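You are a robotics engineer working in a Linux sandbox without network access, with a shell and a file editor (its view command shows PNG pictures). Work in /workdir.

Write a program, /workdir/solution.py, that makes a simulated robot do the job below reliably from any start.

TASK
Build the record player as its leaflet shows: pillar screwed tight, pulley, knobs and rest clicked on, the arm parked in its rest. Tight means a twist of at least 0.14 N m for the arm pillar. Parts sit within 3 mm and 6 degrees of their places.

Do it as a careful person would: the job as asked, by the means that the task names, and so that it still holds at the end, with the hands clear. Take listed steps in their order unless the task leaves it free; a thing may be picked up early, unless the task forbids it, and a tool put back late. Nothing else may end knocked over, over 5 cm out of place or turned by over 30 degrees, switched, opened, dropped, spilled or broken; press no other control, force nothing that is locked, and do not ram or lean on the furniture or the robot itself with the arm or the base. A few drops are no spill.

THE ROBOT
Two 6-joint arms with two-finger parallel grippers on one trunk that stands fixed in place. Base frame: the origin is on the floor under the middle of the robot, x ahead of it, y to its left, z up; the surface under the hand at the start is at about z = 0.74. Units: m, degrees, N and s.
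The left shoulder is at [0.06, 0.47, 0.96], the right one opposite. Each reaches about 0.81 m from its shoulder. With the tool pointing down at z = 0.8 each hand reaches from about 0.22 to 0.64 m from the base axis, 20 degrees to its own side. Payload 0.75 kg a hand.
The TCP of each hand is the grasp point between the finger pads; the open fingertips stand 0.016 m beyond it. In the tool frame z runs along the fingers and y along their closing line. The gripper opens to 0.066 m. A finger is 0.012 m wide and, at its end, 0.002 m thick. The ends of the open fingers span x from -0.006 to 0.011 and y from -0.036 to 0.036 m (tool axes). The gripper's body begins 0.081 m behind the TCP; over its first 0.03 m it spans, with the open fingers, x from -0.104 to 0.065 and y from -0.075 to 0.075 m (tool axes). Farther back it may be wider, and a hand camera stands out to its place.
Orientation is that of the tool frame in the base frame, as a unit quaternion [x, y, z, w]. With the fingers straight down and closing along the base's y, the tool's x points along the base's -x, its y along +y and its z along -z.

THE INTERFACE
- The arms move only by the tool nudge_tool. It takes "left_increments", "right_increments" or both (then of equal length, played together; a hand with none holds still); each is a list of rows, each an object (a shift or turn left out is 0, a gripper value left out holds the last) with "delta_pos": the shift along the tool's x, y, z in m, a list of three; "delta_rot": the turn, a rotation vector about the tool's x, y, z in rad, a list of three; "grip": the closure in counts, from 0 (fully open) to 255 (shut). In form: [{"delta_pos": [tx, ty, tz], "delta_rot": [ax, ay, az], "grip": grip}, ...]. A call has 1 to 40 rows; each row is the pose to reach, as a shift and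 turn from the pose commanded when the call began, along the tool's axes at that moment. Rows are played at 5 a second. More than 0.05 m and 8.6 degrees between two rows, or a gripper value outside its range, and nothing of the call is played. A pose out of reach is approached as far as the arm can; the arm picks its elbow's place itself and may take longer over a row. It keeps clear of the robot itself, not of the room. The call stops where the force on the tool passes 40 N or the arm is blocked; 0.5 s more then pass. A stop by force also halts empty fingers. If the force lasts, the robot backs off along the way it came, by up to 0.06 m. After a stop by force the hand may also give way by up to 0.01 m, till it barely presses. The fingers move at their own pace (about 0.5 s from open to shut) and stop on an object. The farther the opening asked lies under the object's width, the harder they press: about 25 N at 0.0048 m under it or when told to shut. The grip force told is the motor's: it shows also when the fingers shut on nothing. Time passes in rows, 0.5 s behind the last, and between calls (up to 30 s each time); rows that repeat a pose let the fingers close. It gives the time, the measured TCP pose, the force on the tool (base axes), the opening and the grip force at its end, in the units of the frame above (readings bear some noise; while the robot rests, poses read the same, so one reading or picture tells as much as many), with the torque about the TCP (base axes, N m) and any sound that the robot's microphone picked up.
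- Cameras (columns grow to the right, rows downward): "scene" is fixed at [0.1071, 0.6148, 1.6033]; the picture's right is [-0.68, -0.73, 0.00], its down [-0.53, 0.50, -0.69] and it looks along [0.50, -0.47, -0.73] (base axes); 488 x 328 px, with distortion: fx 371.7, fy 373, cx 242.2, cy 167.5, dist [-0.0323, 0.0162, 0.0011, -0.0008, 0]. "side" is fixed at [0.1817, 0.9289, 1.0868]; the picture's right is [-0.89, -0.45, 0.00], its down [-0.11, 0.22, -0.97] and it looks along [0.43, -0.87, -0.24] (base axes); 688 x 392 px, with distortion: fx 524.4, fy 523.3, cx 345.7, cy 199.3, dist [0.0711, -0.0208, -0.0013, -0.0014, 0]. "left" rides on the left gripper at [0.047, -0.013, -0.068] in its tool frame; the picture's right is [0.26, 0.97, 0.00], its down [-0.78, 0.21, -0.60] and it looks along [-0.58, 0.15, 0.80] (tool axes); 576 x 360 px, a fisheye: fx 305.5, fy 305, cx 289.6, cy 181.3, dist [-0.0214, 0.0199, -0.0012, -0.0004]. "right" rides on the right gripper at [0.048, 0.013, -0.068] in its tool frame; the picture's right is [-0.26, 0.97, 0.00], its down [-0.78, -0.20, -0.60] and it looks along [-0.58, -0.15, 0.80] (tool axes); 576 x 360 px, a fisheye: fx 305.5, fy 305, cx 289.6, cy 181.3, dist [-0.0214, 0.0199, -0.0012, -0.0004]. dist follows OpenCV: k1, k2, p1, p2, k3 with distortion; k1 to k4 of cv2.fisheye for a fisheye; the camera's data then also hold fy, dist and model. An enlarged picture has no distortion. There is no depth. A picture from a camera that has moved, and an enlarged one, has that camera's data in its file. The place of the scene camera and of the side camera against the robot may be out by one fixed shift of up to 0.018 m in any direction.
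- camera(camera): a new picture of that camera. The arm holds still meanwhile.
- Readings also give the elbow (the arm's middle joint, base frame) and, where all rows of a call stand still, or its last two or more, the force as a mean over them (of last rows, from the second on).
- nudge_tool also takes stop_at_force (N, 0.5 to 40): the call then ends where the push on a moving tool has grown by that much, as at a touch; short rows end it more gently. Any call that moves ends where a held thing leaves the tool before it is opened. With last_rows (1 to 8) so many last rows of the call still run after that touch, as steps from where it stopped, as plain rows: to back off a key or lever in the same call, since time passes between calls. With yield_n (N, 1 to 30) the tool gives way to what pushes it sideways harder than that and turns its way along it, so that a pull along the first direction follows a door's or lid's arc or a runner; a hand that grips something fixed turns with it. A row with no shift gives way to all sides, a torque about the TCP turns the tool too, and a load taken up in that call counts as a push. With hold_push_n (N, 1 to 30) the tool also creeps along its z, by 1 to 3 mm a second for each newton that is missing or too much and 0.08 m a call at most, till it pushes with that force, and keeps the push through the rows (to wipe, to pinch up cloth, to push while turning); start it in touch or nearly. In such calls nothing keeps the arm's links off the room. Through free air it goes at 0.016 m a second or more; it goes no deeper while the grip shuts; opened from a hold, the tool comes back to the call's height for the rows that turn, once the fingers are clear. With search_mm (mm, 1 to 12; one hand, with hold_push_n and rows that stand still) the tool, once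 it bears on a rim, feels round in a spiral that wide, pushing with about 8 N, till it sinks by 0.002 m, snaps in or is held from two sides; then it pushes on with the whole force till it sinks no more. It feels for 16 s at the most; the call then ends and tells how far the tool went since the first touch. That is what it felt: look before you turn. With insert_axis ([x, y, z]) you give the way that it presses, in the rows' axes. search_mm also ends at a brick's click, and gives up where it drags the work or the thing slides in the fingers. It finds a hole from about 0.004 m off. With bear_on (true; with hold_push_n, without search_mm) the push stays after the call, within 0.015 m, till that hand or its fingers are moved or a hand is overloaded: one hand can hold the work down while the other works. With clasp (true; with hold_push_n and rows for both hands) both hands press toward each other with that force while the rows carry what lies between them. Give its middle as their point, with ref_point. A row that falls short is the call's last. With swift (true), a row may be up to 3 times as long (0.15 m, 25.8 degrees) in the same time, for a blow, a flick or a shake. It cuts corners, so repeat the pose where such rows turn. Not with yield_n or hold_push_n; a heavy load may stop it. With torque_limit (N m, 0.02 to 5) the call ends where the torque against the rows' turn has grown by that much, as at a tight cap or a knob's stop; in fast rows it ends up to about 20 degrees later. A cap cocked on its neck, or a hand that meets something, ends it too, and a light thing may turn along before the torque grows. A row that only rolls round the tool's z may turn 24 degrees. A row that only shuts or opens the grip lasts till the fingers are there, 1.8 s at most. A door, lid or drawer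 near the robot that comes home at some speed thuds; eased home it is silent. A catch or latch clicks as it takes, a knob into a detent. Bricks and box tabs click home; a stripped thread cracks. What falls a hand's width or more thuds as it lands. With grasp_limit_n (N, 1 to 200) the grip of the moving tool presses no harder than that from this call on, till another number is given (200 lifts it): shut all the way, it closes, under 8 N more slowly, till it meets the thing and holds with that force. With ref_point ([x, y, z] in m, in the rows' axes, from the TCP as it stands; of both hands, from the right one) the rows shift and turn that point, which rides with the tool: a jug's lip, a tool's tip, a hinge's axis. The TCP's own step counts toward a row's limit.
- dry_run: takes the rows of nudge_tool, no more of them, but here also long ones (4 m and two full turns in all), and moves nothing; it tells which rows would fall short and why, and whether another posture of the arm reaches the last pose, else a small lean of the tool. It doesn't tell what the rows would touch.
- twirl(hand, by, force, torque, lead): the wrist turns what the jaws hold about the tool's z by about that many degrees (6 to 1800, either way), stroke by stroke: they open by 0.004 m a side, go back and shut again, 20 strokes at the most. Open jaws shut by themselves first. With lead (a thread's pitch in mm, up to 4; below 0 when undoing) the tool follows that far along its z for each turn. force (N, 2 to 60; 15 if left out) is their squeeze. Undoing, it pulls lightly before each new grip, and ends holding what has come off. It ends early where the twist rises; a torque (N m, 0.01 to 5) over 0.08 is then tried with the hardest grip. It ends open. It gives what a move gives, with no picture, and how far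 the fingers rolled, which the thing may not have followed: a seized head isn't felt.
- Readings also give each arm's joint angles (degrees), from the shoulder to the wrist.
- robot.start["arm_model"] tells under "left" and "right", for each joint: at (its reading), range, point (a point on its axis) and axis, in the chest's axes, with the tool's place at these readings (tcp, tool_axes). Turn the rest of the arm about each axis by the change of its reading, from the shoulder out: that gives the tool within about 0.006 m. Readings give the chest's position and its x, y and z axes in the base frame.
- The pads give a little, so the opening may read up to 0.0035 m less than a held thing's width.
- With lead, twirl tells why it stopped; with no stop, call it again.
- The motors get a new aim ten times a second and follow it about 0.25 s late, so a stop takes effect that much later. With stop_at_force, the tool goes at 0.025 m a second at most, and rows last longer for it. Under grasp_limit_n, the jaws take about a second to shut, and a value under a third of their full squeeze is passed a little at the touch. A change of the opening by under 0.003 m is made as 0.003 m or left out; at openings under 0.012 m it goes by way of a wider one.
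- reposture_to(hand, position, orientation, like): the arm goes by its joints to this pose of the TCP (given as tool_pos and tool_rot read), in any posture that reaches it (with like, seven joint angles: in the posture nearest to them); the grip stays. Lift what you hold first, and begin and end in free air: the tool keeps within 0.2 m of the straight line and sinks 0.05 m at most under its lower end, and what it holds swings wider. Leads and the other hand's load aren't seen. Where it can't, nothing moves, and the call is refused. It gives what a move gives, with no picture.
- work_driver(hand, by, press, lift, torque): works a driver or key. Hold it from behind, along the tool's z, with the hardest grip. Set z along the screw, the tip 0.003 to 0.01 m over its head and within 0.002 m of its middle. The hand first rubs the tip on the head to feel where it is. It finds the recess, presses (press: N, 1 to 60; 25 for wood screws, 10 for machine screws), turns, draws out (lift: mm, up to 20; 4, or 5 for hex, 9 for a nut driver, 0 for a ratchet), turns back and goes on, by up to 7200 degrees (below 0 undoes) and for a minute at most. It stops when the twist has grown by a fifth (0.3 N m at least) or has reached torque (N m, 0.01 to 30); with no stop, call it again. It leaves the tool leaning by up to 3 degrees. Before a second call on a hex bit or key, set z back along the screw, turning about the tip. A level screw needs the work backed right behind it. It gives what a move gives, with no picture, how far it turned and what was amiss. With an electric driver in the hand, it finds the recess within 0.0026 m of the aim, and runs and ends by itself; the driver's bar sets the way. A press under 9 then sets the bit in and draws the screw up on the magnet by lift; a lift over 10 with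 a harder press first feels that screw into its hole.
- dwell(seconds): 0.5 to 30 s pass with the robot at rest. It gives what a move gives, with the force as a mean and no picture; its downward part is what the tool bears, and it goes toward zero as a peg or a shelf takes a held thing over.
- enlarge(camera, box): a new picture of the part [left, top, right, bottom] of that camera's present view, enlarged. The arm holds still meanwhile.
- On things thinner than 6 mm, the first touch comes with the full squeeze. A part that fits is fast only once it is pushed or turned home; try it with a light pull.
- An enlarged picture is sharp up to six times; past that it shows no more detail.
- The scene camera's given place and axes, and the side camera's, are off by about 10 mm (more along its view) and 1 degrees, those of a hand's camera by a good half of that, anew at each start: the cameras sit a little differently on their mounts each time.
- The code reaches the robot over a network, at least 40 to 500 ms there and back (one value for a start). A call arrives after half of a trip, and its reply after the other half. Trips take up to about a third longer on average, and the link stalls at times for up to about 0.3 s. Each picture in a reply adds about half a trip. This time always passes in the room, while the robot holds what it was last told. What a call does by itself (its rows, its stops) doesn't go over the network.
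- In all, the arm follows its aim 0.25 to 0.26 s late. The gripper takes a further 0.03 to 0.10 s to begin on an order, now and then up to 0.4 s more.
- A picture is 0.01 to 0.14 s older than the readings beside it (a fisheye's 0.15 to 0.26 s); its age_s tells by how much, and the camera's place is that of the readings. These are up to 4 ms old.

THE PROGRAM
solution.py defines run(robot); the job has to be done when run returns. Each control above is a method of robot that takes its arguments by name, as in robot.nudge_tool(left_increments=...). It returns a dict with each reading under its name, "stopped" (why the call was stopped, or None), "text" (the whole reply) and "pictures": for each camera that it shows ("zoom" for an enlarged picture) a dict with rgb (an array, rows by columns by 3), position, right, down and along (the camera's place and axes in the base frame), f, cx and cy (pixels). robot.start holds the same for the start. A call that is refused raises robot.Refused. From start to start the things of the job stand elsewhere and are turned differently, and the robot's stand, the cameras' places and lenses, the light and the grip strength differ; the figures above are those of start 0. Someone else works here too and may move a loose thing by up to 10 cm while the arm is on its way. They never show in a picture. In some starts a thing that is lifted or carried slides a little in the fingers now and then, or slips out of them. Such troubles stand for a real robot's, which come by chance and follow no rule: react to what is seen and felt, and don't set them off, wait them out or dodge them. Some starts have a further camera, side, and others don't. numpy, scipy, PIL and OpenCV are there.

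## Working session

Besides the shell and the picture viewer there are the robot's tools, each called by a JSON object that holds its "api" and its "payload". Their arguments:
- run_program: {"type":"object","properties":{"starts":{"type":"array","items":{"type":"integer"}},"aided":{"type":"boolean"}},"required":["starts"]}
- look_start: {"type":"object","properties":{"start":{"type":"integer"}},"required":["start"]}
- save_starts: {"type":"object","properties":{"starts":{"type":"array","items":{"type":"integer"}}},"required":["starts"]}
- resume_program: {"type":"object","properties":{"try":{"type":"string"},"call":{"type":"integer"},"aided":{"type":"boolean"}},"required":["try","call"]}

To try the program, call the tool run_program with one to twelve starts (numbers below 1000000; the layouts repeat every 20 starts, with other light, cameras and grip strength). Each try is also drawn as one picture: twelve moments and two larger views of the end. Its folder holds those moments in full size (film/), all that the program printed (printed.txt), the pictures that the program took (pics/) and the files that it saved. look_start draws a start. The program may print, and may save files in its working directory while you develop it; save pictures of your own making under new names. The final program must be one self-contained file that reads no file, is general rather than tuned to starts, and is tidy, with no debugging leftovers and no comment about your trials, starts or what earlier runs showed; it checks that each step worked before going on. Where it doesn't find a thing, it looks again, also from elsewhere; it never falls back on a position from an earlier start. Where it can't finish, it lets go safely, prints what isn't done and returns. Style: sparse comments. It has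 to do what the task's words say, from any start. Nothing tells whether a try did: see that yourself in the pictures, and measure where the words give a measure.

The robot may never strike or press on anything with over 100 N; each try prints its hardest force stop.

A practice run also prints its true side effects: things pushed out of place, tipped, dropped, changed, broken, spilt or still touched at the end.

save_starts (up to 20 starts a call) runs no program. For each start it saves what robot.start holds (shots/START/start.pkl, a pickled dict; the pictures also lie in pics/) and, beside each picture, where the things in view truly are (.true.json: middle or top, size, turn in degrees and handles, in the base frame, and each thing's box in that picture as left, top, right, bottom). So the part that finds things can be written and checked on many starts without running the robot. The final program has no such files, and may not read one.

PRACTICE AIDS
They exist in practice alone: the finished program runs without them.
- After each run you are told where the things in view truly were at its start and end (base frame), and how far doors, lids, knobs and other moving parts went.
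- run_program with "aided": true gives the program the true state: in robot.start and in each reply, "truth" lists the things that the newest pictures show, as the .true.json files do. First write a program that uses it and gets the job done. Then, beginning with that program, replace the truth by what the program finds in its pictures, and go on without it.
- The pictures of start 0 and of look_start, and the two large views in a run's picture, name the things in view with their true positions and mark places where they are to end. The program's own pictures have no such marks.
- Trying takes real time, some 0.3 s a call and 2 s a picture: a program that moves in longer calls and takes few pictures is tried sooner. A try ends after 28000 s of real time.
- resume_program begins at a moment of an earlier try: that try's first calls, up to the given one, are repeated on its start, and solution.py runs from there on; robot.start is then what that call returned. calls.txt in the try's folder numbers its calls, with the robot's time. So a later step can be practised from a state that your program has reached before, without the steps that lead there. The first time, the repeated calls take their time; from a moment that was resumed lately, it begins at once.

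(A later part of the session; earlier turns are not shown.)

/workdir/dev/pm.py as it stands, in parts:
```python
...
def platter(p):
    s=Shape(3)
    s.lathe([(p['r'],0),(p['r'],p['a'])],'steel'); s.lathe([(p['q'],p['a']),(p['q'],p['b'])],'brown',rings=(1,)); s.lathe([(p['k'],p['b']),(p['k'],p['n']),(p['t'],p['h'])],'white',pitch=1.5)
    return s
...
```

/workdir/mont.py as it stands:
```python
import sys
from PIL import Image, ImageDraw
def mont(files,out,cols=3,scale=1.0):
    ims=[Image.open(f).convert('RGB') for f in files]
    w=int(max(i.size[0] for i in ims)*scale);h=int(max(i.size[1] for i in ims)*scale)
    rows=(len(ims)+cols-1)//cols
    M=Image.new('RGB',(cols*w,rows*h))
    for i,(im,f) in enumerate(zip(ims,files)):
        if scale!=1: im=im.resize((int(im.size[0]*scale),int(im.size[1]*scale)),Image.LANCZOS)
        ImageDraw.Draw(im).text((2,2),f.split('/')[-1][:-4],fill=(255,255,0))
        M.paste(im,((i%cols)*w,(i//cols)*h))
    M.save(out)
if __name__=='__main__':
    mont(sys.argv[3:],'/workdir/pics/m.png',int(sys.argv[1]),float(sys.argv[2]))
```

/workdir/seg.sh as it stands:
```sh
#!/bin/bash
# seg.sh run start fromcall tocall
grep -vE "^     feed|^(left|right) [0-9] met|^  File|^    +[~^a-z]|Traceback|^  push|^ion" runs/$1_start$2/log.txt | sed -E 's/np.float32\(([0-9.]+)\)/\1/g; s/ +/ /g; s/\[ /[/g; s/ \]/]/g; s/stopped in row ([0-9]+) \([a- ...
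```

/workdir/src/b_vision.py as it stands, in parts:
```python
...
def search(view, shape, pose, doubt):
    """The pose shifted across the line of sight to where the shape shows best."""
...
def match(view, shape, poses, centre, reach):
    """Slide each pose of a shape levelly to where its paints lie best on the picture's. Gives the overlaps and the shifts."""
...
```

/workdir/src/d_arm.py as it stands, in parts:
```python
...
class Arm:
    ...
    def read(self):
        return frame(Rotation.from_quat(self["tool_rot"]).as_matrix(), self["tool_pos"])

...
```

```bash
cd /workdir && cat > dev/w.py <<'EOF'
import sys,re
run,side,a,b=sys.argv[1],sys.argv[2],int(sys.argv[3]),int(sys.argv[4])
s=open(f'/workdir/runs/{run}/texts.txt').read()
for m in re.finditer(r'^--- (\d+) (.*?)\n(.*?)(?=^--- |\Z)',s,re.S|re.M):
    n=int(m[1])
    if a<=n<=b:
        g=lambda k:(re.search(rf'^{side}_{k}: (.*)',m[3],re.M) or [0,''])[1]
        ex=[l[:90] for l in m[3].splitlines() if l.startswith(('heard','stopped'))]
        print(n,m[2][:50].replace('nudge_tool ','').replace('_increments',''),g('tool_pos'),'F',g('force'),'w',g('width'),g('gripper_force'),*ex)
EOF
python dev/w.py 038_start237 right 268 314; python dev/w.py 038_start237 right 366 371; grep -n "drawn\|PULL" runs/038_start232/log.txt | cut -c1-200; python mont.py 3 0.8 runs/038_start237/v_0{54,57,60}.jpg
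```

```text
268 {'right': 2} [0.662, -0.2156, 0.827] F [-5.9, -1.3, 1.2] w 0.0229 0.1
269 {'right': 1} [0.6677, -0.2128, 0.8235] F [-4.1, -1.9, 1.2] w 0.0229 0.0
270 {'right': 1} [0.6672, -0.2107, 0.8186] F [-5.1, -2.2, 1.4] w 0.0229 0.0
271 {'right': 1} [0.6689, -0.2088, 0.8174] F [-5.8, -1.6, 0.4] w 0.0229 0.0
272 {'right': 1} [0.6691, -0.2085, 0.8151] F [-4.6, -1.5, 0.6] w 0.0229 0.0
273 {'right': 1} [0.6702, -0.208, 0.8132] F [-6.0, -2.3, 1.5] w 0.0229 0.1
274 {'right': 1} [0.6709, -0.2083, 0.8133] F [-6.0, -1.5, 1.7] w 0.0064 33.2
275 {'right': 1} [0.671, -0.2083, 0.8133] F [-5.0, -2.3, 1.7] w 0.0064 32.8
276 {'right': 9} [0.6335, -0.1529, 0.8326] F [0.8, 1.3, -1.5] w 0.0 25.3 stopped in row 8 (right hand): the held thing left the tool; the commanded pose is now the
277 {'right': 2} [0.6337, -0.1522, 0.8335] F [-4.7, -1.8, 0.9] w 0.0 25.4
278 {'right': 10} [0.6241, -0.1611, 0.8583] F [6.9, 3.3, -0.8] w 0.0 25.4
279 {'right': 11} [0.4717, -0.1451, 1.0193] F [4.1, 3.7, 1.2] w 0.066 0.2
280 enlarge {'camera': 'right', 'box': [118, 0, 458, 3  F  w  
281 {'right': 4} [0.495, -0.1894, 1.027] F [2.0, 1.5, -1.1] w 0.066 0.0
282 enlarge {'camera': 'right', 'box': [118, 0, 458, 3  F  w  
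283 {'right': 30} [0.6489, -0.2237, 0.8439] F [0.5, 0.0, 0.8] w 0.0359 0.0
284 enlarge {'camera': 'right', 'box': [207, 21, 363,   F  w  
285 {'right': 1} [0.6482, -0.2244, 0.8419] F [-0.6, -1.3, 1.1] w 0.0229 0.1
286 {'right': 2} [0.6492, -0.2181, 0.8277] F [0.0, -0.2, 0.6] w 0.0229 0.0
287 {'right': 2} [0.6539, -0.2171, 0.8199] F [-3.4, -1.6, 1.4] w 0.0229 0.0
288 {'right': 1} [0.6539, -0.2141, 0.8141] F [-5.0, -1.5, 2.7] w 0.0229 0.0
289 {'right': 1} [0.6562, -0.2133, 0.8129] F [-5.3, -1.7, 0.8] w 0.0229 0.1
290 {'right': 1} [0.6572, -0.2111, 0.8117] F [-4.3, -2.0, -0.2] w 0.0229 0.1
291 {'right': 1} [0.6575, -0.2103, 0.8105] F [-3.0, -1.1, 1.9] w 0.0229 0.1
292 {'right': 1} [0.6586, -0.2102, 0.8079] F [-5.9, -2.0, 0.7] w 0.0229 0.1
293 {'right': 1} [0.6595, -0.2108, 0.8078] F [-6.0, -2.4, 1.9] w 0.0066 32.6
294 {'right': 1} [0.6595, -0.2107, 0.8078] F [-6.4, -2.1, 1.9] w 0.0066 33.2
295 {'right': 9} [0.6273, -0.1601, 0.8278] F [1.7, 1.1, -2.3] w 0.0 26.3 stopped in row 7 (right hand): the held thing left the tool; the commanded pose is now the
296 {'right': 3} [0.63, -0.1603, 0.8286] F [-5.3, -3.1, 0.4] w 0.0 25.3
297 {'right': 10} [0.6218, -0.168, 0.8521] F [6.1, 2.8, -2.4] w 0.0 26.0
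298 {'right': 29} [0.4741, -0.1453, 1.019] F [5.1, 3.4, 1.9] w 0.0658 0.0
299 enlarge {'camera': 'right', 'box': [118, 0, 458, 3  F  w  
300 {'right': 4} [0.494, -0.1873, 1.0287] F [5.1, 3.0, 2.4] w 0.0658 0.1
301 enlarge {'camera': 'right', 'box': [118, 0, 458, 3  F  w  
302 {'right': 13} [0.6441, -0.209, 0.8402] F [0.6, -0.2, 0.5] w 0.0359 0.1
303 enlarge {'camera': 'right', 'box': [181, 0, 345, 1  F  w  
304 {'right': 1} [0.6434, -0.2107, 0.8374] F [1.7, 2.2, 0.1] w 0.0229 0.1
305 {'right': 2} [0.6487, -0.2109, 0.823] F [-3.8, -1.5, 1.3] w 0.0229 0.0
306 {'right': 1} [0.6545, -0.2091, 0.8186] F [-5.1, -2.7, 2.4] w 0.0229 0.0
307 {'right': 1} [0.6578, -0.2081, 0.8154] F [-4.3, -2.7, 1.2] w 0.0229 0.0
308 {'right': 1} [0.6578, -0.2093, 0.8139] F [-4.3, -2.1, 1.2] w 0.0229 0.0
309 {'right': 1} [0.6576, -0.2096, 0.8103] F [-5.4, -2.6, 0.3] w 0.0229 0.1
310 {'right': 1} [0.6603, -0.2085, 0.809] F [-5.4, -1.7, 0.5] w 0.0229 0.1
311 {'right': 1} [0.6604, -0.2087, 0.8081] F [-5.2, -2.4, 1.0] w 0.0229 0.0
312 {'right': 1} [0.6605, -0.2084, 0.808] F [-5.4, -1.7, 2.5] w 0.0077 32.9
313 {'right': 1} [0.6605, -0.2084, 0.808] F [-5.2, -2.0, 2.6] w 0.0077 33.0
314 {'right': 2} [0.6608, -0.2083, 0.8079] F [-7.0, -2.3, 3.5] w 0.0077 33.0
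366 {'right': 1} [0.658, -0.2088, 0.8109] F [-5.2, -1.9, 0.6] w 0.0227 0.0
367 {'right': 1} [0.6604, -0.2079, 0.8093] F [-5.8, -1.9, 0.0] w 0.0227 0.1
368 {'right': 1} [0.661, -0.2084, 0.8081] F [-4.5, -1.8, 0.7] w 0.0227 0.1
369 {'right': 1} [0.6612, -0.2084, 0.808] F [-5.4, -2.1, 2.1] w 0.0077 32.9
370 {'right': 1} [0.6613, -0.2084, 0.808] F [-5.6, -2.9, 2.8] w 0.0077 33.1
371 {'right': 4} [0.6612, -0.2083, 0.8081] F [-2.0, -1.6, -3.4] w 0.0077 33.1
63:PULL 0 gain 37.7 [ 30.1 -75.8   0. ] right [-80.  -27.9] -26 deg [] climbs
73:drawn None asked [-46.6  -8.8  13.7] got [-46.6  -4.7   5.8] skew 49 tilt 39 F [14.6  5.7 -7. ] w 0.0056 69
77:== CK drawn call 75 t 190 cpu 62 mem 570
78:PULL 0 gain 30.7 [ 30.1 -75.8   0. ] right [-55.7  -2.6] -17 deg [] climbs
88:drawn None asked [-49.2   4.9  12.4] got [-50.6   7.2  17.4] skew 19 tilt 23 F [-2.9 -3.1 -6.2] w 0.0056 87
92:== CK drawn call 93 t 220 cpu 63 mem 570
93:PULL 0 gain 18.3 [ 80.3 -22.1   0. ] right [-176.9  142.8] -30 deg [] climbs
102:drawn None asked [-41.4  27.6  10.4] got [-30.   12.5  16.3] skew 6 tilt 31 F [ 4.2 -3.  -7.3] w 0.0056 104
106:== CK drawn call 110 t 245 cpu 64 mem 570
107:PULL 0 gain 16.3 [ 80.3 -22.1   0. ] right [-159.2  133.2] -35 deg [] climbs
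117:drawn None asked [-41.8  27.5  10. ] got [-29.9  12.6  15.1] skew 1 tilt 24 F [ 0.  -4.6 -6.8] w 0.0061 122
121:== CK drawn call 128 t 269 cpu 65 mem 570
122:PULL 0 gain 14.6 [ 30.1 -75.8   0. ] right [-118.9  111.9] -48 deg [] 
132:drawn None asked [-48.5  48.9   0. ] got [-63.9  65.9   0.5] skew 3 tilt 1 F [-2.9 -5.  -0.3] w 0.0056 143
136:== CK drawn call 148 t 294 cpu 66 mem 570
137:PULL 0 gain 9.6 [80.3 55.   0. ] right [-36.  -34.8] -18 deg [] 
147:drawn None asked [-48.3 -46.4  -0. ] got [-44.5 -51.6   0.2] skew 22 tilt 38 F [ 9.9  7.8 -3.3] w 0.0072 160
151:== CK drawn call 165 t 320 cpu 67 mem 570
152:PULL 0 gain 1.8 [-39.8   5.    1. ] right [-17.9  -0.2] 3 deg [] 
162:drawn None asked [-20.   -0.1  -0. ] got [-16.8  -2.4  -0.5] skew 1 tilt 15 F [12.   4.2 -4. ] w 0.0167 177
166:== CK drawn call 182 t 341 cpu 68 mem 570
```

View /workdir/pics/m.png

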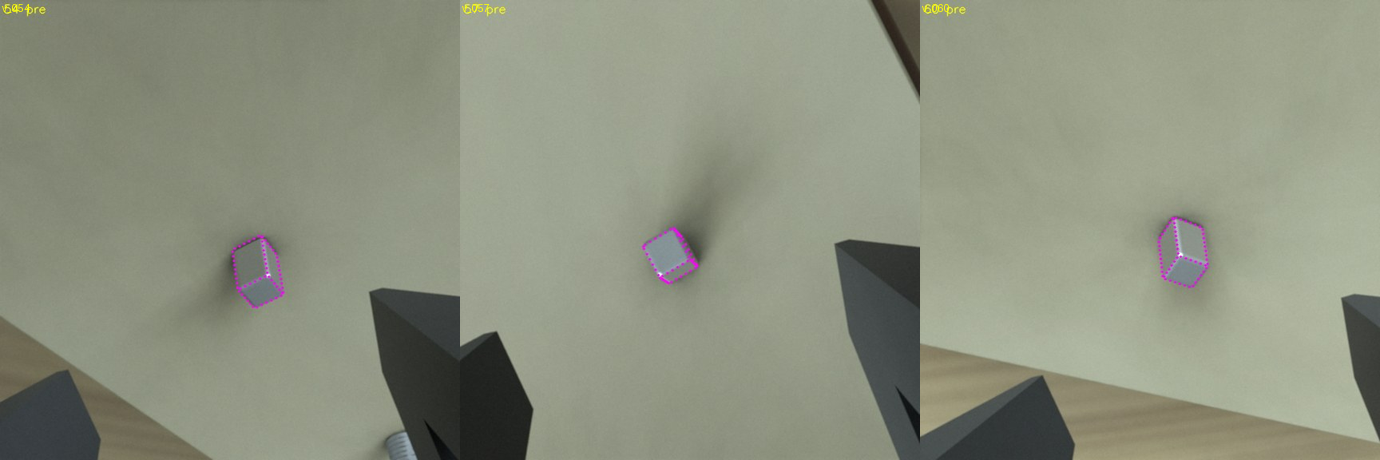

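```bash
cd /workdir && ./seg.sh 038 204 352 619 | grep -v "^ found\|^brown\|^red\|^brass\|^black\|^grey" | cut -c1-150 | head -130
```

```text
== CK STEP 3 knob call 352 t 712
locate platter 0.87 [-2. -0.8 -0.2] [-0.1 0. 0.] [71, 72]
plan platter left goal cost 0.3 4.1 0.0 w38/46 tilt 30 30
pregrasp met 0.75 [-0.4 -0.7 0.6] [-0.2 -0.1 0.] 73
at grasp True [1.6 0.6 1.1] [0.1 -1.1 0.]
held met 0.81 [-0.1 -0.3 1.1] [0.2 0. -0.1] w 0.037 74
== CK picked call 370 t 750
held met 0.83 [1.5 -0. 2.1] [0.1 0. -0.] w 0.037 75
plinth met 0.49 (0.49 -0.07) [0. 0.3 0.9] [0.1 0. -0.] [76]
aim met 0.46 [0.4 0.9 -0.1] [-1. 0.1 -0.1] [0.1 0. -0.] [77, 78]
held met 0.83 [-0. 0. 0.1] [0. 0. -0.] w 0.037 79
plinth met 0.36 (0.36 0.35) [-1.4 0.9 0.4] [0.4 0.3 -0.3] [80]
aim met 0.45 [0.5 -0.5 0.8] [0.3 0.6 0.8] [-0. 0. -0.] [81, 82]
!! TROUBLE 4 the platter does not go onto its place call 384 /k_fit.py", line 185, in mount
== CK trouble call 384 t 771
find plinth met 0.72 [0.3 -1.3 0.3] [0.5 0.7 -0.1] 83
locate platter 0.89 [-0.8 -0.9 0.3] [0.3 2.1 0.] [84, 85]
plan platter left goal cost 0.3 4.2 0.0 w38/46 tilt 30 30
pregrasp met 0.75 [0.3 -0.1 0.8] [-0. -0.3 0.] 86
at grasp True [1.9 1.2 -0.3] [0.2 -0.5 0.]
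held met 0.83 [0.3 -0.2 1.] [0.3 -0.8 -0.1] w 0.0373 87
== CK picked call 420 t 835
!! TROUBLE 4 STOP r5 the held thing left th call 421 e_room.py", line 29, in ensure
== CK trouble call 421 t 838
find plinth met 0.73 [-0.1 0.2 -0.2] [-0. 0. 0.] 88
locate platter 0.89 [0.7 -2.1 0.3] [-0.3 0.3 0.] [90, 91]
plan platter left goal cost 0.3 4.2 0.0 w38/46 tilt 30 30
pregrasp met 0.76 [0. -0.4 0.7] [-0.3 -0.2 0.] 92
at grasp True [1.6 -0.7 -0.6] [0.1 -0.5 0.4]
held met 0.84 [-0.1 -0.2 1.] [0.4 -0.5 -0.2] w 0.037 93
== CK picked call 448 t 887
!! TROUBLE 4 stopped in row 9 (left hand): the arm was blocked; the commanded pose is now the measured one call 452 e_room.py", line 29, in ensure
== CK trouble call 452 t 896
find plinth met 0.71 [0.3 0.3 0.1] [-0. 0. 0.3] 94
locate platter 0.55 [0.2 0.5 -13.1] [2. 0.1 -0.1] [95, 96]
!! TROUBLE 4 the platter is no longer there call 465 _eyes.py", line 243, in locate
== CK trouble call 465 t 926
find plinth met 0.73 [-0.3 0.3 -0.] [0. 0. 0.] 97
locate arm rest 0.73 [-0.7 -1. -0.5] [0.4 0.6 -8.4] [104, 105]
locate pillar 0.81 [0.3 -1.5 1.5] [-1. -0.4 -0.] [106, 107]
locate tone arm 0.77 [3.4 1.5 -0.9] [-0.3 -0.8 -0.3] [108, 109]
locate platter 0.88 [0.2 -1.7 0.1] [-0.2 0.2 0.] [110, 111]
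plan platter left goal cost 0.3 4.2 0.0 w38/46 tilt 30 30
pregrasp met 0.76 [-0.5 -0.7 0.6] [-0.4 0. 0.] 112
at grasp True [0.9 1.4 0.5] [-0.5 -0.7 -0.2]
held met 0.83 [-0.8 -0.2 1.2] [-0.3 0.1 0.1] w 0.0367 113
== CK picked call 516 t 1068
!! TROUBLE 4 stopped in row 15 (left hand): the arm was blocked; the commanded pose is now the measured one call 520 e_room.py", line 29, in ensure
== CK trouble call 520 t 1077
 resync [-2.2 -13.1 -20.] [2.8 -0.5 0.5]
 resync [1.5 -9.1 -21.7] [2.7 -0.3 1.3]
find plinth met 0.64 [-73.2 49. -0.2] [0. 0. -22.1] 114
find plinth met 0.60 [-72.4 50.3 0.3] [-0. -0.3 -22.1] 115
PULL 4 gain 4.6 [80.3 55. 0.] right [-32.5 52.5] -14 deg [] 
pregrasp met 0.65 [-0.1 -0.1 0.6] [0.3 1.2 -0.] 116
at grasp True [1. 0.1 0.] [0.1 1. 0.1]
drawn None asked [-49. 49.5 0.] got [-57.1 53.9 0.4] skew 7 tilt 0 F [-12.9 -14.6 0.5] w 0.007 547
find plinth met 0.18 [65. 0.4 1.1] [0.8 0.1 -3.8] 117
find plinth met 0.64 [-1.8 5.3 1.6] [0.1 -0.1 -3.9] 118
moved [-18.2 -54.7 1.4] [0. -0.1 -16.3]
== CK drawn call 554 t 1140
locate platter 0.43 [-25. 16.1 -1.3] [7.9 5.4 60.5] [119, 120]
!! TROUBLE 4 the platter is no longer there call 559 _eyes.py", line 243, in locate
== CK trouble call 559 t 1157
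find plinth met 0.60 [-1.3 -0.8 -0.9] [-0.1 0.2 0.1] 121
locate platter 0.87 [0.3 0.2 -0.5] [-0.3 0.2 0.] [123, 124]
plan platter left goal cost 0.2 2.3 0.0 w38/46 tilt 23 22
pregrasp met 0.77 [-0. -0.8 0.7] [-0.2 -0.2 0.] 125
at grasp True [-0.9 1. 0.3] [-0.4 -0.7 -0.]
held met 0.81 [-0.3 -0.2 0.8] [0.6 -0.4 -0.4] w 0.0373 126
== CK picked call 582 t 1205
held met 0.82 [-0. 0. 0.] [-0. -0. 0.] w 0.0373 127
plinth met 0.45 (0.45 0.10) [0.8 -0.8 -2.1] [-0.1 -0.1 0.] [128]
aim met 0.36 [2.8 -1.1 3.1] [-1.6 2.5 3.1] [-0. 0. -0.] [129, 130]
held met 0.81 [0. 0. 0.] [0. 0.1 -0.] w 0.0373 131
plinth met 0.30 (0.28 0.30) [-3.6 6.1 1.] [0.2 0.3 0.1] [132]
aim met 0.62 [3.3 -1.3 5.2] [-1.9 2.9 5.2] [-0.1 -0. 0.] [133, 134]
 fed left 8.7 side [0.6 -0.6 -0.] ang 0.4 F [-2.3 1.3 -2.4] T [0.03 -0.01 0.06] w 0.0373 605
== CK entered call 605 t 1236
locate platter 0.85 [-0.9 -0.3 -0.3] [-0. -0.2 128.8] [135, 136]
plinth met 0.44 (0.44 0.44) [-0.3 1.8 1.9] [0.1 -0.1 0.] [137]
SEAT platter short -0.0 beside 0.1 0.3 deg [-0.1 0.1 -0.]
== CK STEP 4 platter call 619 t 1259
```

View /workdir/runs/038_start204/film.png

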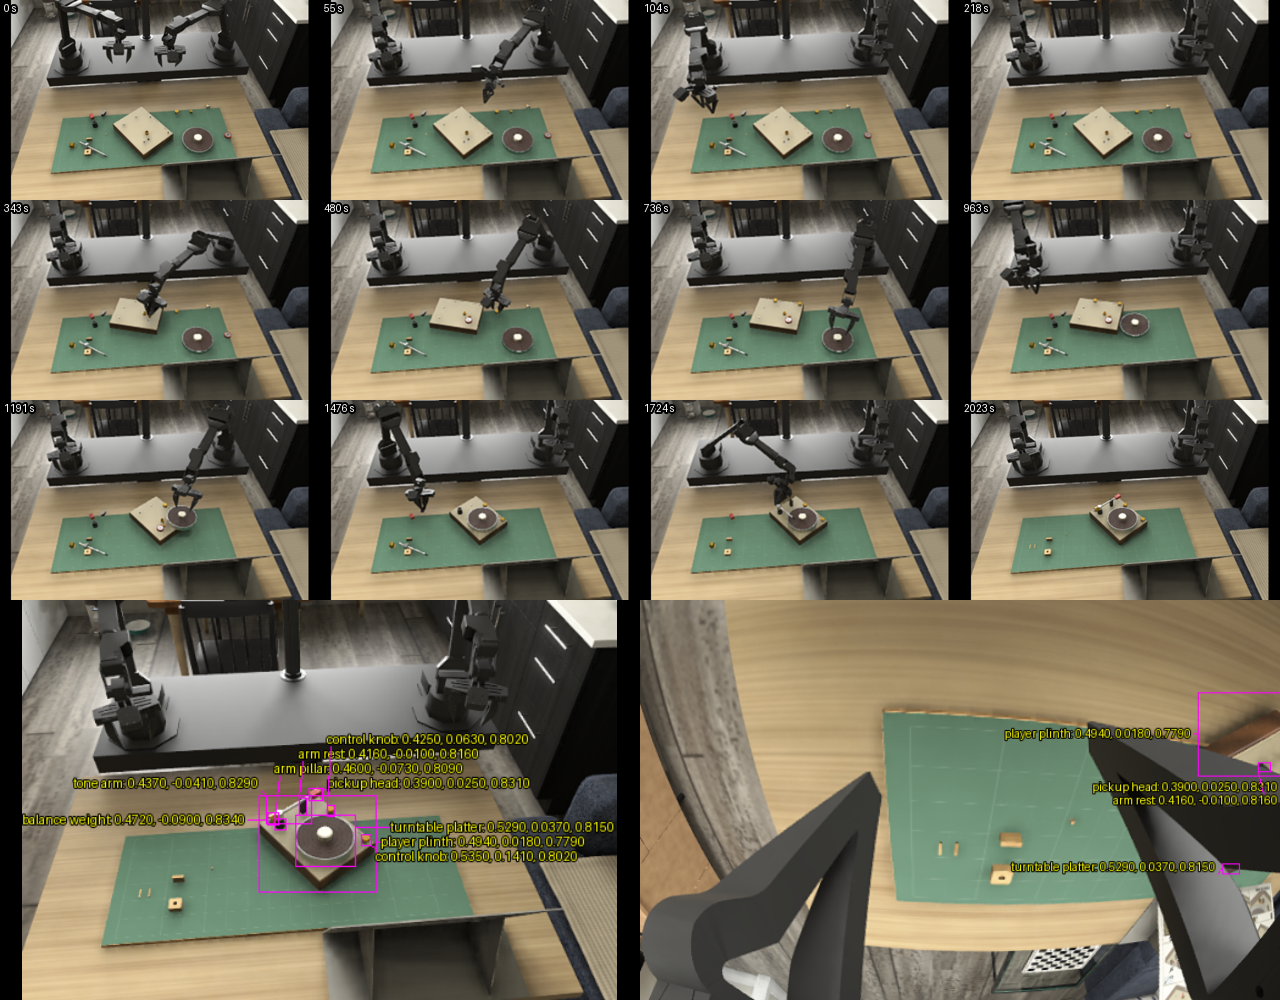

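```bash
cd /workdir && python dev/w.py 038_start204 left 368 385 | grep -v enlarge; echo; python dev/w.py 038_start204 left 446 462| grep -v enlarge; echo;  python dev/w.py 038_start204 left 514 532 | grep -v enlarge; awk '/^--- (449|450|452|517|520|521) /{p=1;print;next} /^--- /{p=0} p&&/left_joint|left_mean|left_tool_rot/' runs/038_start204/texts.txt; python mont.py 4 0.7 runs/038_start204/v_0{77,78,81,82}.jpg runs/038_start204/v_1{29,30,33,34}.jpg
```

```text
368 {'left': 1} [0.6337, 0.1958, 0.7908] F [-5.1, 2.2, 1.1] w 0.037 33.0
369 {'left': 13} [0.6345, 0.1968, 0.82] F [1.3, 0.1, -6.8] w 0.037 33.2
371 {'left': 21} [0.3482, -0.129, 0.8649] F [-0.7, -1.6, -1.5] w 0.037 33.0
374 {'left': 17} [0.5492, 0.0787, 0.8604] F [0.4, -0.5, -2.3] w 0.037 33.5
378 {'left': 14} [0.3224, 0.096, 0.8702] F [-0.2, -1.1, -2.0] w 0.037 32.7
381 {'left': 12} [0.5203, 0.1031, 0.8629] F [-0.4, 1.0, -2.4] w 0.037 32.7
385 {'left': 19} [0.5421, 0.1105, 0.8249] F [0.4, -0.6, -2.6] w 0.037 33.4

446 {'left': 1} [0.535, 0.1112, 0.7929] F [-4.7, 2.4, 2.7] w 0.037 33.7
447 {'left': 13} [0.5348, 0.111, 0.8209] F [-0.1, -0.8, -5.5] w 0.037 33.0
449 {'left': 18} [0.3181, -0.1501, 0.8793] F [-2.7, 7.6, -3.4] w 0.037 33.2
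452 {'left': 16} [0.3699, -0.0845, 0.8313] F [-3.9, 9.9, -2.5] w 0.0375 32.8 stopped in row 9 (left hand): the arm was blocked; the commanded pose is now the measured 
453 {'left': 22} [0.5329, 0.096, 0.8231] F [0.1, -0.5, -0.8] w 0.037 33.5
454 {'left': 2} [0.5336, 0.0974, 0.8234] F [4.1, -4.9, -3.7] w 0.037 32.7
455 {'left': 2} [0.5326, 0.0957, 0.8235] F [-0.9, -0.4, -3.1] w 0.037 33.2
456 {'left': 1} [0.5323, 0.0951, 0.8246] F [-0.9, 2.3, -0.4] w 0.0551 0.1
457 {'left': 10} [0.5171, 0.0848, 0.8599] F [4.7, -3.5, -0.9] w 0.0551 0.1
458 {'right': 2} [0.5174, 0.0846, 0.8607] F [3.5, -4.3, -1.7] w 0.0551 0.0
459 {'right': 9} [0.5172, 0.0843, 0.8615] F [2.9, -2.9, -2.1] w 0.0551 0.1
460 {'left': 16} [0.3578, 0.0306, 0.9979] F [2.4, -3.6, -0.1] w 0.0659 0.0
462 {'left': 10} [0.4922, 0.1683, 0.928] F [-0.1, -0.7, 2.4] w 0.0659 0.0

514 {'left': 1} [0.5296, 0.0981, 0.7909] F [-4.1, 4.1, 4.8] w 0.037 33.6
515 {'left': 13} [0.5323, 0.0974, 0.8232] F [3.0, -2.1, -5.5] w 0.0367 33.2
517 {'left': 17} [0.321, -0.1515, 0.8762] F [-3.2, 6.5, -3.7] w 0.0367 32.8
520 {'left': 16} [0.4612, 0.0133, 0.8321] F [-4.0, 3.6, -3.2] w 0.0375 33.3 stopped in row 15 (left hand): the arm was blocked; the commanded pose is now the measured
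521 {'left': 23} [0.5319, 0.0794, 0.8369] F [-4.0, 1.6, 12.2] w 0.0375 33.3
522 {'left': 7} [0.5264, 0.0808, 0.8365] F [-11.3, 3.9, 26.9] w 0.0373 33.0
523 {'left': 7} [0.5176, 0.0878, 0.8362] F [-2.0, 2.1, 1.7] w 0.0373 33.0 stopped in row 6 (left hand): the force on the tool passed its limit at 57 N (the readings
524 {'left': 1} [0.5176, 0.0878, 0.8362] F [-3.1, 3.6, 0.7] w 0.0373 33.0
525 {'left': 1} [0.5176, 0.0878, 0.8362] F [-3.2, 4.3, 1.7] w 0.0373 33.1
526 {'left': 1} [0.5186, 0.0863, 0.8361] F [-1.1, -0.1, 3.3] w 0.0373 33.2
527 {'left': 1} [0.5186, 0.0862, 0.8361] F [-1.0, -0.4, 4.1] w 0.0373 32.6
528 {'left': 1} [0.5182, 0.0862, 0.8361] F [2.9, -3.9, 6.4] w 0.0373 32.8
529 {'left': 5} [0.5184, 0.0863, 0.8362] F [3.2, -4.7, 0.6] w 0.0373 33.4
530 {'left': 1} [0.5185, 0.0862, 0.8364] F [3.9, -4.7, -0.6] w 0.0551 0.1
531 {'left': 10} [0.5051, 0.0816, 0.8715] F [3.7, -2.7, -1.4] w 0.0554 0.0
532 {'left': 16} [0.3576, 0.033, 0.9998] F [2.5, -4.9, 1.0] w 0.0659 0.0
--- 449 nudge_tool {'left_increments': 18}
left_tool_rot: [0.395, 0.879, -0.075, 0.255]
left_mean force: [-2.47, 7.37, -3.56]
left_joint angles: [72.0, 56.5, 0.0, 38.2, -18.0, 59.6, 29.1]
--- 450 enlarge {'camera': 'left', 'box': [480, 111, 576, 207]}
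--- 452 nudge_tool {'left_increments': 16}
left_tool_rot: [0.468, 0.858, -0.078, 0.196]
left_joint angles: [62.3, 50.4, 0.0, 57.4, -6.5, 48.5, 8.3]
--- 517 nudge_tool {'left_increments': 17}
left_tool_rot: [0.396, 0.88, -0.081, 0.249]
left_mean force: [-2.33, 7.24, -3.32]
left_joint angles: [71.4, 57.6, 0.0, 36.5, -16.5, 59.9, 27.9]
--- 520 nudge_tool {'left_increments': 16}
left_tool_rot: [0.471, 0.855, -0.09, 0.2]
left_joint angles: [48.0, 43.5, 0.0, 71.0, 3.3, 40.4, -11.8]
--- 521 nudge_tool {'left_increments': 23}
left_tool_rot: [-0.219, 0.933, 0.049, 0.28]
left_mean force: [-2.53, 1.05, 11.19]
left_joint angles: [49.4, 55.5, 0.0, 49.2, -34.1, 68.2, 86.7]
```

View /workdir/pics/m.png

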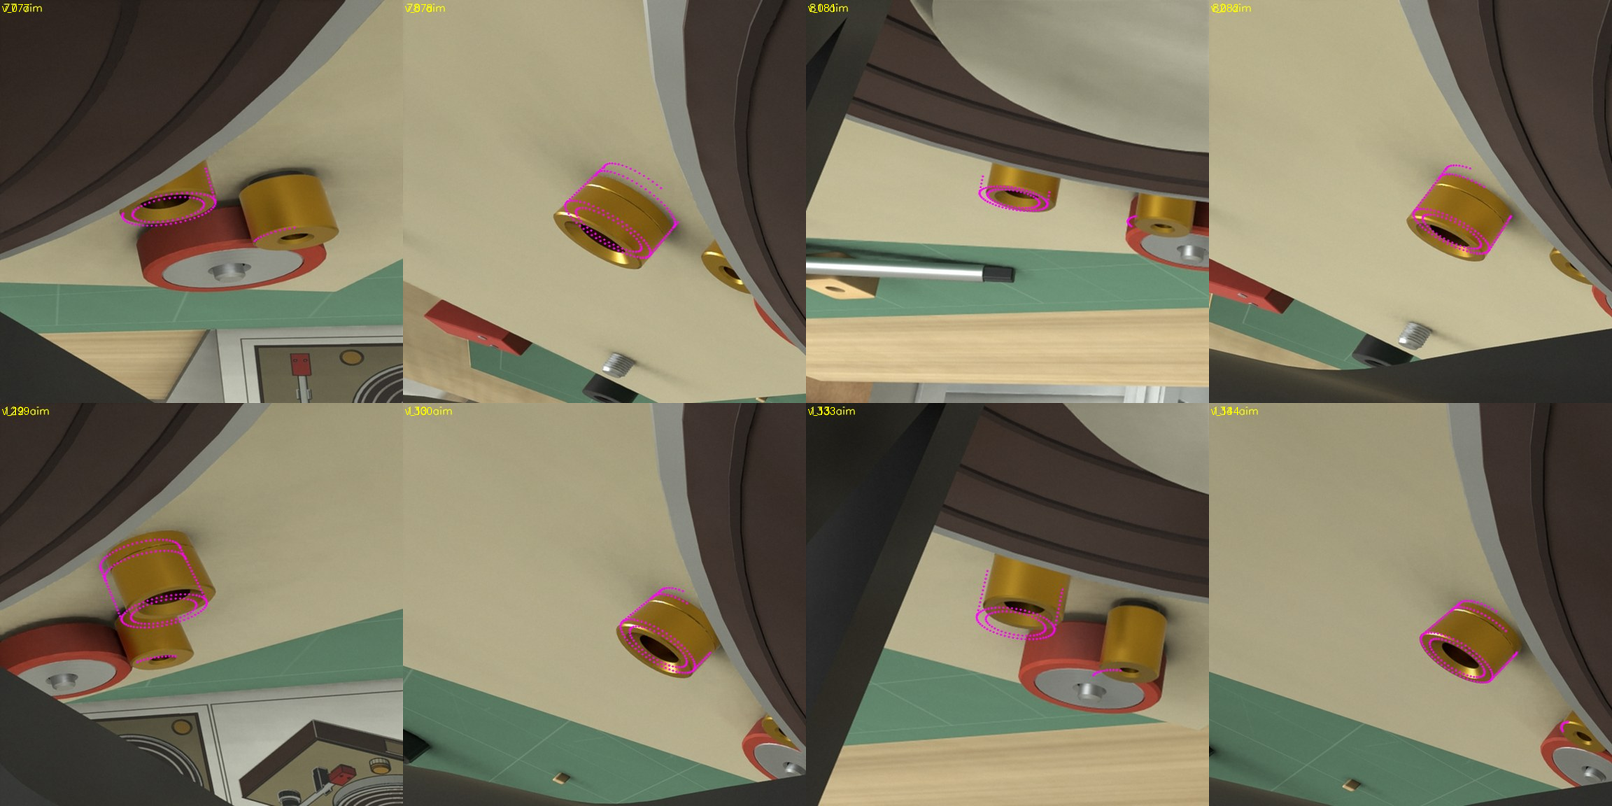

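```bash
cd /workdir && cat > dev/plat.py <<'EOF'
import sys,re,glob,numpy as np
for d in sorted(glob.glob('/workdir/runs/03[0-9]_start*')):
    try: s=open(d+'/texts.txt').read()
    except Exception: continue
    out=[]
    for m in re.finditer(r'^--- (\d+) (.*?)\n(.*?)(?=^--- |\Z)',s,re.S|re.M):
        mm=re.match(r"nudge_tool \{'(\w+)_increments': (\d+)",m[2])
        if not mm: continue
        side=mm[1]; g=lambda k:eval((re.search(rf'^{side}_{k}: (.*)',m[3],re.M) or [0,'0'])[1])
        if 0.0362<g('width')<0.039 and g('gripper_force')>15 and int(mm[2])>8:
            p=np.array(g('tool_pos')); r=np.hypot(p[0]-0.06,p[1]-(0.47 if side=='left' else -0.47))
            out.append('%s%.0f/%.0f%s'%(side[0],r*1000,p[2]*1000,'!B' if 'blocked' in m[3] else '!F' if 'passed its' in m[3] else ''))
    aims=re.findall(r'aim met ([\d.]+)',''.join(re.findall(r'plan platter.*?(?:CK STEP 4|$)',open(d+'/log.txt').read(),re.S)[:1]))
    print(d[-12:],' '.join(out[:16]),aims)
EOF
python dev/plat.py
```

```text
030_start104 l637/822 l589/865 l652/865 l646/868 l642/840 ['0.58']
030_start106 l540/821 l484/865 l462/864 ['0.67']
030_start107 l556/826 l641/874 l638/873 l663/876 ['0.66']
030_start108  []
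030_start121 l577/823 l641/863 l632/862 l649/861 ['0.77']
030_start132 l625/820 l611/874 l596/881 l628/868 ['0.73']
030_start136 l526/820 l604/866 l583/882 l588/823 l589/819 l604/868 l581/878 l588/875 ['0.36', '0.55']
030_start137  []
031_start140 l603/820 l580/875 l558/868 l573/866 l601/838 ['0.77']
031_start141 l580/824 l674/863 l654/836!B l604/848!B r601/858 r568/869 r580/865 r582/865 r582/834 ['0.77']
031_start143 l620/816 l631/864 l544/817 l544/820 l632/867 l573/851!B l570/870 l616/878 l633/865 l570/865 l559/861 l613/877 l630/864 l565/863 l563/864 l616/877 ['0.54', '0.55', '0.53', '0.51', '0.53']
031_start148 l599/820 l413/864 l567/853 l552/863 ['0.80']
031_start149 l567/820 l576/854 l524/863 ['0.75']
031_start157  []
031_start158 l569/825 l635/885 l651/875 l662/874 ['0.71']
031_start159 l574/822 l478/867 l605/855 l643/871 ['0.85']
032_start145 l639/819 l517/818 l522/821 l542/895 l558/862 ['0.73']
032_start150 l536/819 l605/876 l613/858 l607/866 ['0.70']
032_start151 l526/823 l500/870 l494/868 l452/836 l454/835 ['0.76']
032_start152 l628/826 l477/871 l610/877 l624/869 ['0.71']
032_start161  []
032_start163 l619/818 l620/865 l576/867 l627/870 l625/840 ['0.63']
032_start177 l611/825 l629/874 l614/880 l635/876 ['0.74']
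032_start178 l566/825 l447/868 l595/862 l659/871 ['0.81']
034_start181 l580/824 l672/879 l634/828!B l551/813 l551/823 l561/877 l660/835 ['0.78']
034_start184 l637/822 l637/865 l668/867 l602/867 l674/865 l672/850 l672/850 l669/850 l674/849 l672/842 l672/851 l671/850 l672/850 l670/854 l671/852 l660/852!B ['0.45', '0.50', '0.75']
034_start185 l638/818 l517/818 l519/821 l508/854 ['0.79']
034_start186 l534/820 l467/879 l480/860 l447/866 ['0.70']
034_start187 l555/826 l656/868 l643/872 l623/873 l604/877 l660/876 ['0.46', '0.56']
034_start188 l599/820 l406/860 l562/850 l550/860 ['0.83']
034_start189 l566/820 l527/862 l511/864 l523/861 l473/834 ['0.82']
034_start191 l466/823 l515/864 l471/869 l470/844 ['0.65']
035_start192 l623/824 l607/866 l674/872 l670/841 ['0.72']
035_start193 l617/823 l617/825 l621/861 l611/866 l606/868 ['0.55']
035_start197 l604/829 l618/907 l641/874 ['0.73']
035_start198 l568/822 l533/899 ['0.81']
035_start199 l572/822 l645/863 l615/864 l637/868 ['0.76']
035_start212 l625/824 l473/873 l610/881 l667/873 l668/841 r575/835 ['0.60']
035_start217 l605/822 l479/878 l483/822 l485/825 l440/873 l590/866 l585/865 r511/829 ['0.25', '0.00', '0.65']
035_start219 l574/824 l648/865 l608/861 l647/867 l646/841 ['0.53']
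036_start185  []
037_start212  []
038_start201 l581/822 l590/877 l545/882 l658/865 ['0.72']
038_start202 l592/821 l608/869 l657/870 ['0.71']
038_start204 l636/820 l665/865 l626/860 l457/870 l589/863 l601/825 l599/824 l595/821 l672/879 l635/831!B l603/823 l602/823 l674/876 l608/832!B l613/837 l572/865 ['0.46', '0.45', '0.36', '0.62']
038_start207 l560/825 l466/874 l615/883 l633/874 ['0.77']
038_start211 l523/824 l469/866 l470/872 ['0.77']
038_start215 l570/820 l441/871 l564/881 l592/872 ['0.77']
038_start232 l625/823 l658/883 l678/873 l624/873 l678/874 ['0.46', '0.60']
038_start237  []
```

```bash
cd /workdir && ./seg.sh 038 207 100 454 | grep -v "^ found\|^brown\|^red\|^brass\|^black\|^grey\|^find plinth\|^== CK trouble" | cut -c1-150 | head -90
```

```text
== CK drawn call 111 t 256
locate pulley 0.91 [0.7 -1.3 -6.] [-2.2 -2.6 0.] [24, 25]
!! TROUBLE 0 there is no way to take the pulley call 116 h_bench.py", line 161, in plan
PULL 0 gain 24.1 [80.3 55. 0.] right [-42.5 -26.2] -1 deg [] 
pregrasp met 0.71 [0.1 0.2 0.4] [-1.4 -0.6 -0.] 27
at grasp True [0.6 0.6 0.5] [0.1 0. 0.1]
drawn None asked [-43.3 -25. 0.] got [-41. -27.7 -0.8] skew 1 tilt 2 F [6.4 6.6 -4.4] w 0.0071 131
moved [44.4 27.9 -1.3] [0.2 2.2 -0.]
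== CK drawn call 136 t 307
locate pulley 0.93 [0.2 -0.3 -0.8] [0.3 0.1 -0.] [29, 30]
plan pulley left stage [0.525 0.345 0.749] z0 cost 1.0 2.5 2.5 w14/22 tilt 31 60
pregrasp met 0.86 [0.9 -1.1 0.2] [0.2 -0.1 -0.] 31
at grasp False [-1.1 0.6 -12.3] [-0.6 1. -0.]
!! TROUBLE 0 the fingers are blocked call 149 j_hands.py", line 24, in seize
locate pulley 0.94 [-0. 0.1 0.2] [-0.1 -0.1 0.] [33, 34]
plan pulley left goal cost 3.9 3.9 0.0 w14/22 tilt 39 52
 resync [-7.5 6.3 -18.5] [-1.6 2.3 0.4]
pregrasp met 0.58 [-0.8 -0.4 1.] [-0.7 0. -0.] 35
at grasp False [1.4 0.6 -10.5] [1.7 -2.3 -0.1]
!! TROUBLE 0 the fingers are blocked call 165 j_hands.py", line 24, in seize
locate pulley 0.92 [-0.1 -0.2 -0.3] [-0. -0. 0.] [37, 38]
plan pulley left stage [0.523 0.338 0.756] z90 cost 0.6 0.1 7.7 w14/22 tilt 1 0
pregrasp met 0.77 [-0.3 -0.3 -0.3] [-0.5 -0. -0.] 39
at grasp True [-1.4 -2.3 2.8] [0.1 -0.2 -0.3]
held met 0.80 [-0.2 0.5 -0.4] [0.3 1.4 -0.] w 0.0122 40
held met 0.81 [0. 0. 0.] [0. 0.1 -0.1] w 0.0122 41
== CK staged call 195 t 437
locate pulley 0.92 [-0.3 -0.1 0.5] [0.8 -0.1 -0.] [42, 43]
plan pulley left goal cost 2.1 2.2 0.0 w14/22 tilt 53 37
pregrasp met 0.91 [0.3 -0.8 0.8] [-0.4 0.3 0.] 44
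at grasp True [-0.2 1.2 0.] [0.1 0. 0.2]
held met 0.72 [-0.3 0.5 0.7] [0. -0.1 0.] w 0.0122 45
== CK picked call 213 t 470
held met 0.69 [-0. -0. 0.] [-0.3 -0. -0.2] w 0.0122 46
plinth met 0.84 (0.75 0.84) [0.7 -1. -0.6] [0. -0.3 -0.2] [47]
aim met 0.83 [0. 0.1 0.1] [-0. -0.1 0.1] [0. 0. 0.] [48, 49]
 fed left 6.0 side [0.2 -0.5 0.] ang 0.2 F [0.9 0. 1.] T [0.06 0. -0.04] w 0.0122 227
== CK entered call 227 t 490
== CK STEP 0 pulley call 236 t 504
locate idler wheel 0.90 [-5. -2.2 -2.4] [-0.6 2. 0.] [50, 51]
plan idler wheel left goal cost 1.0 1.0 0.0 w36/44 tilt 29 32
pregrasp met 0.91 [-0.3 -1.2 -1.] [-0.1 -0. 0.] 52
at grasp True [-0.8 1.2 0.4] [-0.6 0.5 0.2]
held met 0.87 [-0.1 0.4 0.7] [-0.2 -0.5 0.2] w 0.0347 53
== CK picked call 253 t 535
held met 0.86 [0. 0.1 0.1] [0.1 0. -0.] w 0.0347 54
plinth met 0.70 (0.70 0.70) [-1.4 0.9 -0.4] [0.2 0.2 -0.] [55]
aim met 0.85 [-0.3 -0. -0.1] [0.3 0.1 -0.2] [0.1 0.1 0.1] [56, 57]
 fed left 7.2 side [0.6 0.1 0.] ang 0.1 F [-0.1 1.2 2.] T [0.12 -0.01 0.01] w 0.0347 heard: snap 265
== CK entered call 265 t 551
locate idler wheel 0.90 [-1. 1. 2.6] [0.5 -0.4 -0.] [58, 59]
plinth met 0.71 (0.71 0.70) [0.7 0.6 -0.2] [-0.1 0.1 0.1] [60]
SEAT idler wheel short 0.3 beside 1.1 0.0 deg [0.5 -0.9 0.3]
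== CK STEP 1 idler wheel call 278 t 573
locate knob 0.78 [2.4 -2.9 8.] [53.4 -5.2 -5.6] [61, 62]
plan knob left goal cost 2.3 3.1 0.0 w22/41 tilt 30 51
pregrasp met 0.94 [0.4 -0.4 0.7] [-0.2 -0.1 -0.] 63
at grasp True [-0.4 0.1 -0.3] [-0.2 0.8 0.1]
!! TROUBLE 2 the grasp has missed call 293 _hands.py", line 32, in clench
locate knob 0.78 [-1.8 0.4 -1.8] [0. 29.2 0.1] [65, 66]
plan knob left goal cost 1.7 3.1 0.0 w22/36 tilt 40 51
pregrasp met 0.92 [-0.2 -0.9 0.3] [-0.4 0. 0.] 67
at grasp False [0.6 0.4 -5.1] [0.1 0.5 0.]
!! TROUBLE 2 the fingers are blocked call 311 j_hands.py", line 24, in seize
locate knob 0.78 [0.1 -0.1 -0.] [-0. 0. -0.] [69, 70]
plan knob left goal cost 2.6 3.1 0.0 w22/41 tilt 30 51
pregrasp met 0.94 [0.2 -0.7 0.8] [-0.4 -0. 0.] 71
at grasp True [1. 1.2 0.7] [-0.1 1. 0.4]
!! TROUBLE 2 the grasp has missed call 328 _hands.py", line 32, in clench
locate knob 0.78 [-0.6 0. -0.5] [-0. -1. -0.] [73, 74]
plan knob left goal cost 2.6 3.1 0.0 w22/41 tilt 30 51
pregrasp met 0.93 [0.2 -0.7 0.7] [-0.4 -0. 0.] 75
at grasp True [0.3 0.5 0.] [-0. 0.9 0.]
!! TROUBLE 2 the grasp has missed call 348 _hands.py", line 32, in clench
locate knob 0.78 [-0.3 0.7 0.6] [-0.6 -0. -0.] [85, 86]
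locate arm rest 0.90 [1.3 1.2 0.9] [-0.2 -0.1 0.6] [87, 88]
locate pillar 0.80 [0.1 1.3 2.7] [0.5 0.3 -0.] [89, 90]
locate tone arm 0.76 [-0.9 0.4 0.7] [-0.1 0.8 0.] [91, 92]
locate knob 0.78 [-0.2 -0.1 -0.] [-0. 0. -0.] [93, 94]
plan knob left goal cost 2.6 3.1 0.0 w22/41 tilt 30 51
pregrasp met 0.93 [0.2 -0.6 0.7] [-0.3 -0. 0.] 95
at grasp True [0.9 0.4 0.2] [0.1 0.7 0.1]
!! TROUBLE 2 the grasp has missed call 405 _hands.py", line 32, in clench
locate knob 0.77 [0.2 0. -0.6] [0. -3.8 -0.] [97, 98]
plan knob left goal cost 2.6 3.1 0.0 w22/41 tilt 30 51
pregrasp met 0.93 [-0.1 -0.5 0.6] [-0.4 0. 0.] 99
at grasp True [0.5 1.2 0.2] [-0.2 0.7 0.]
held met 0.50 [-0.8 0. 3.3] [-0.7 24.4 -0.5] w 0.0231 100
== CK picked call 427 t 905
held met 0.53 [-1.9 -0.2 -1.8] [1.1 -25. 0.9] w 0.0204 101
```

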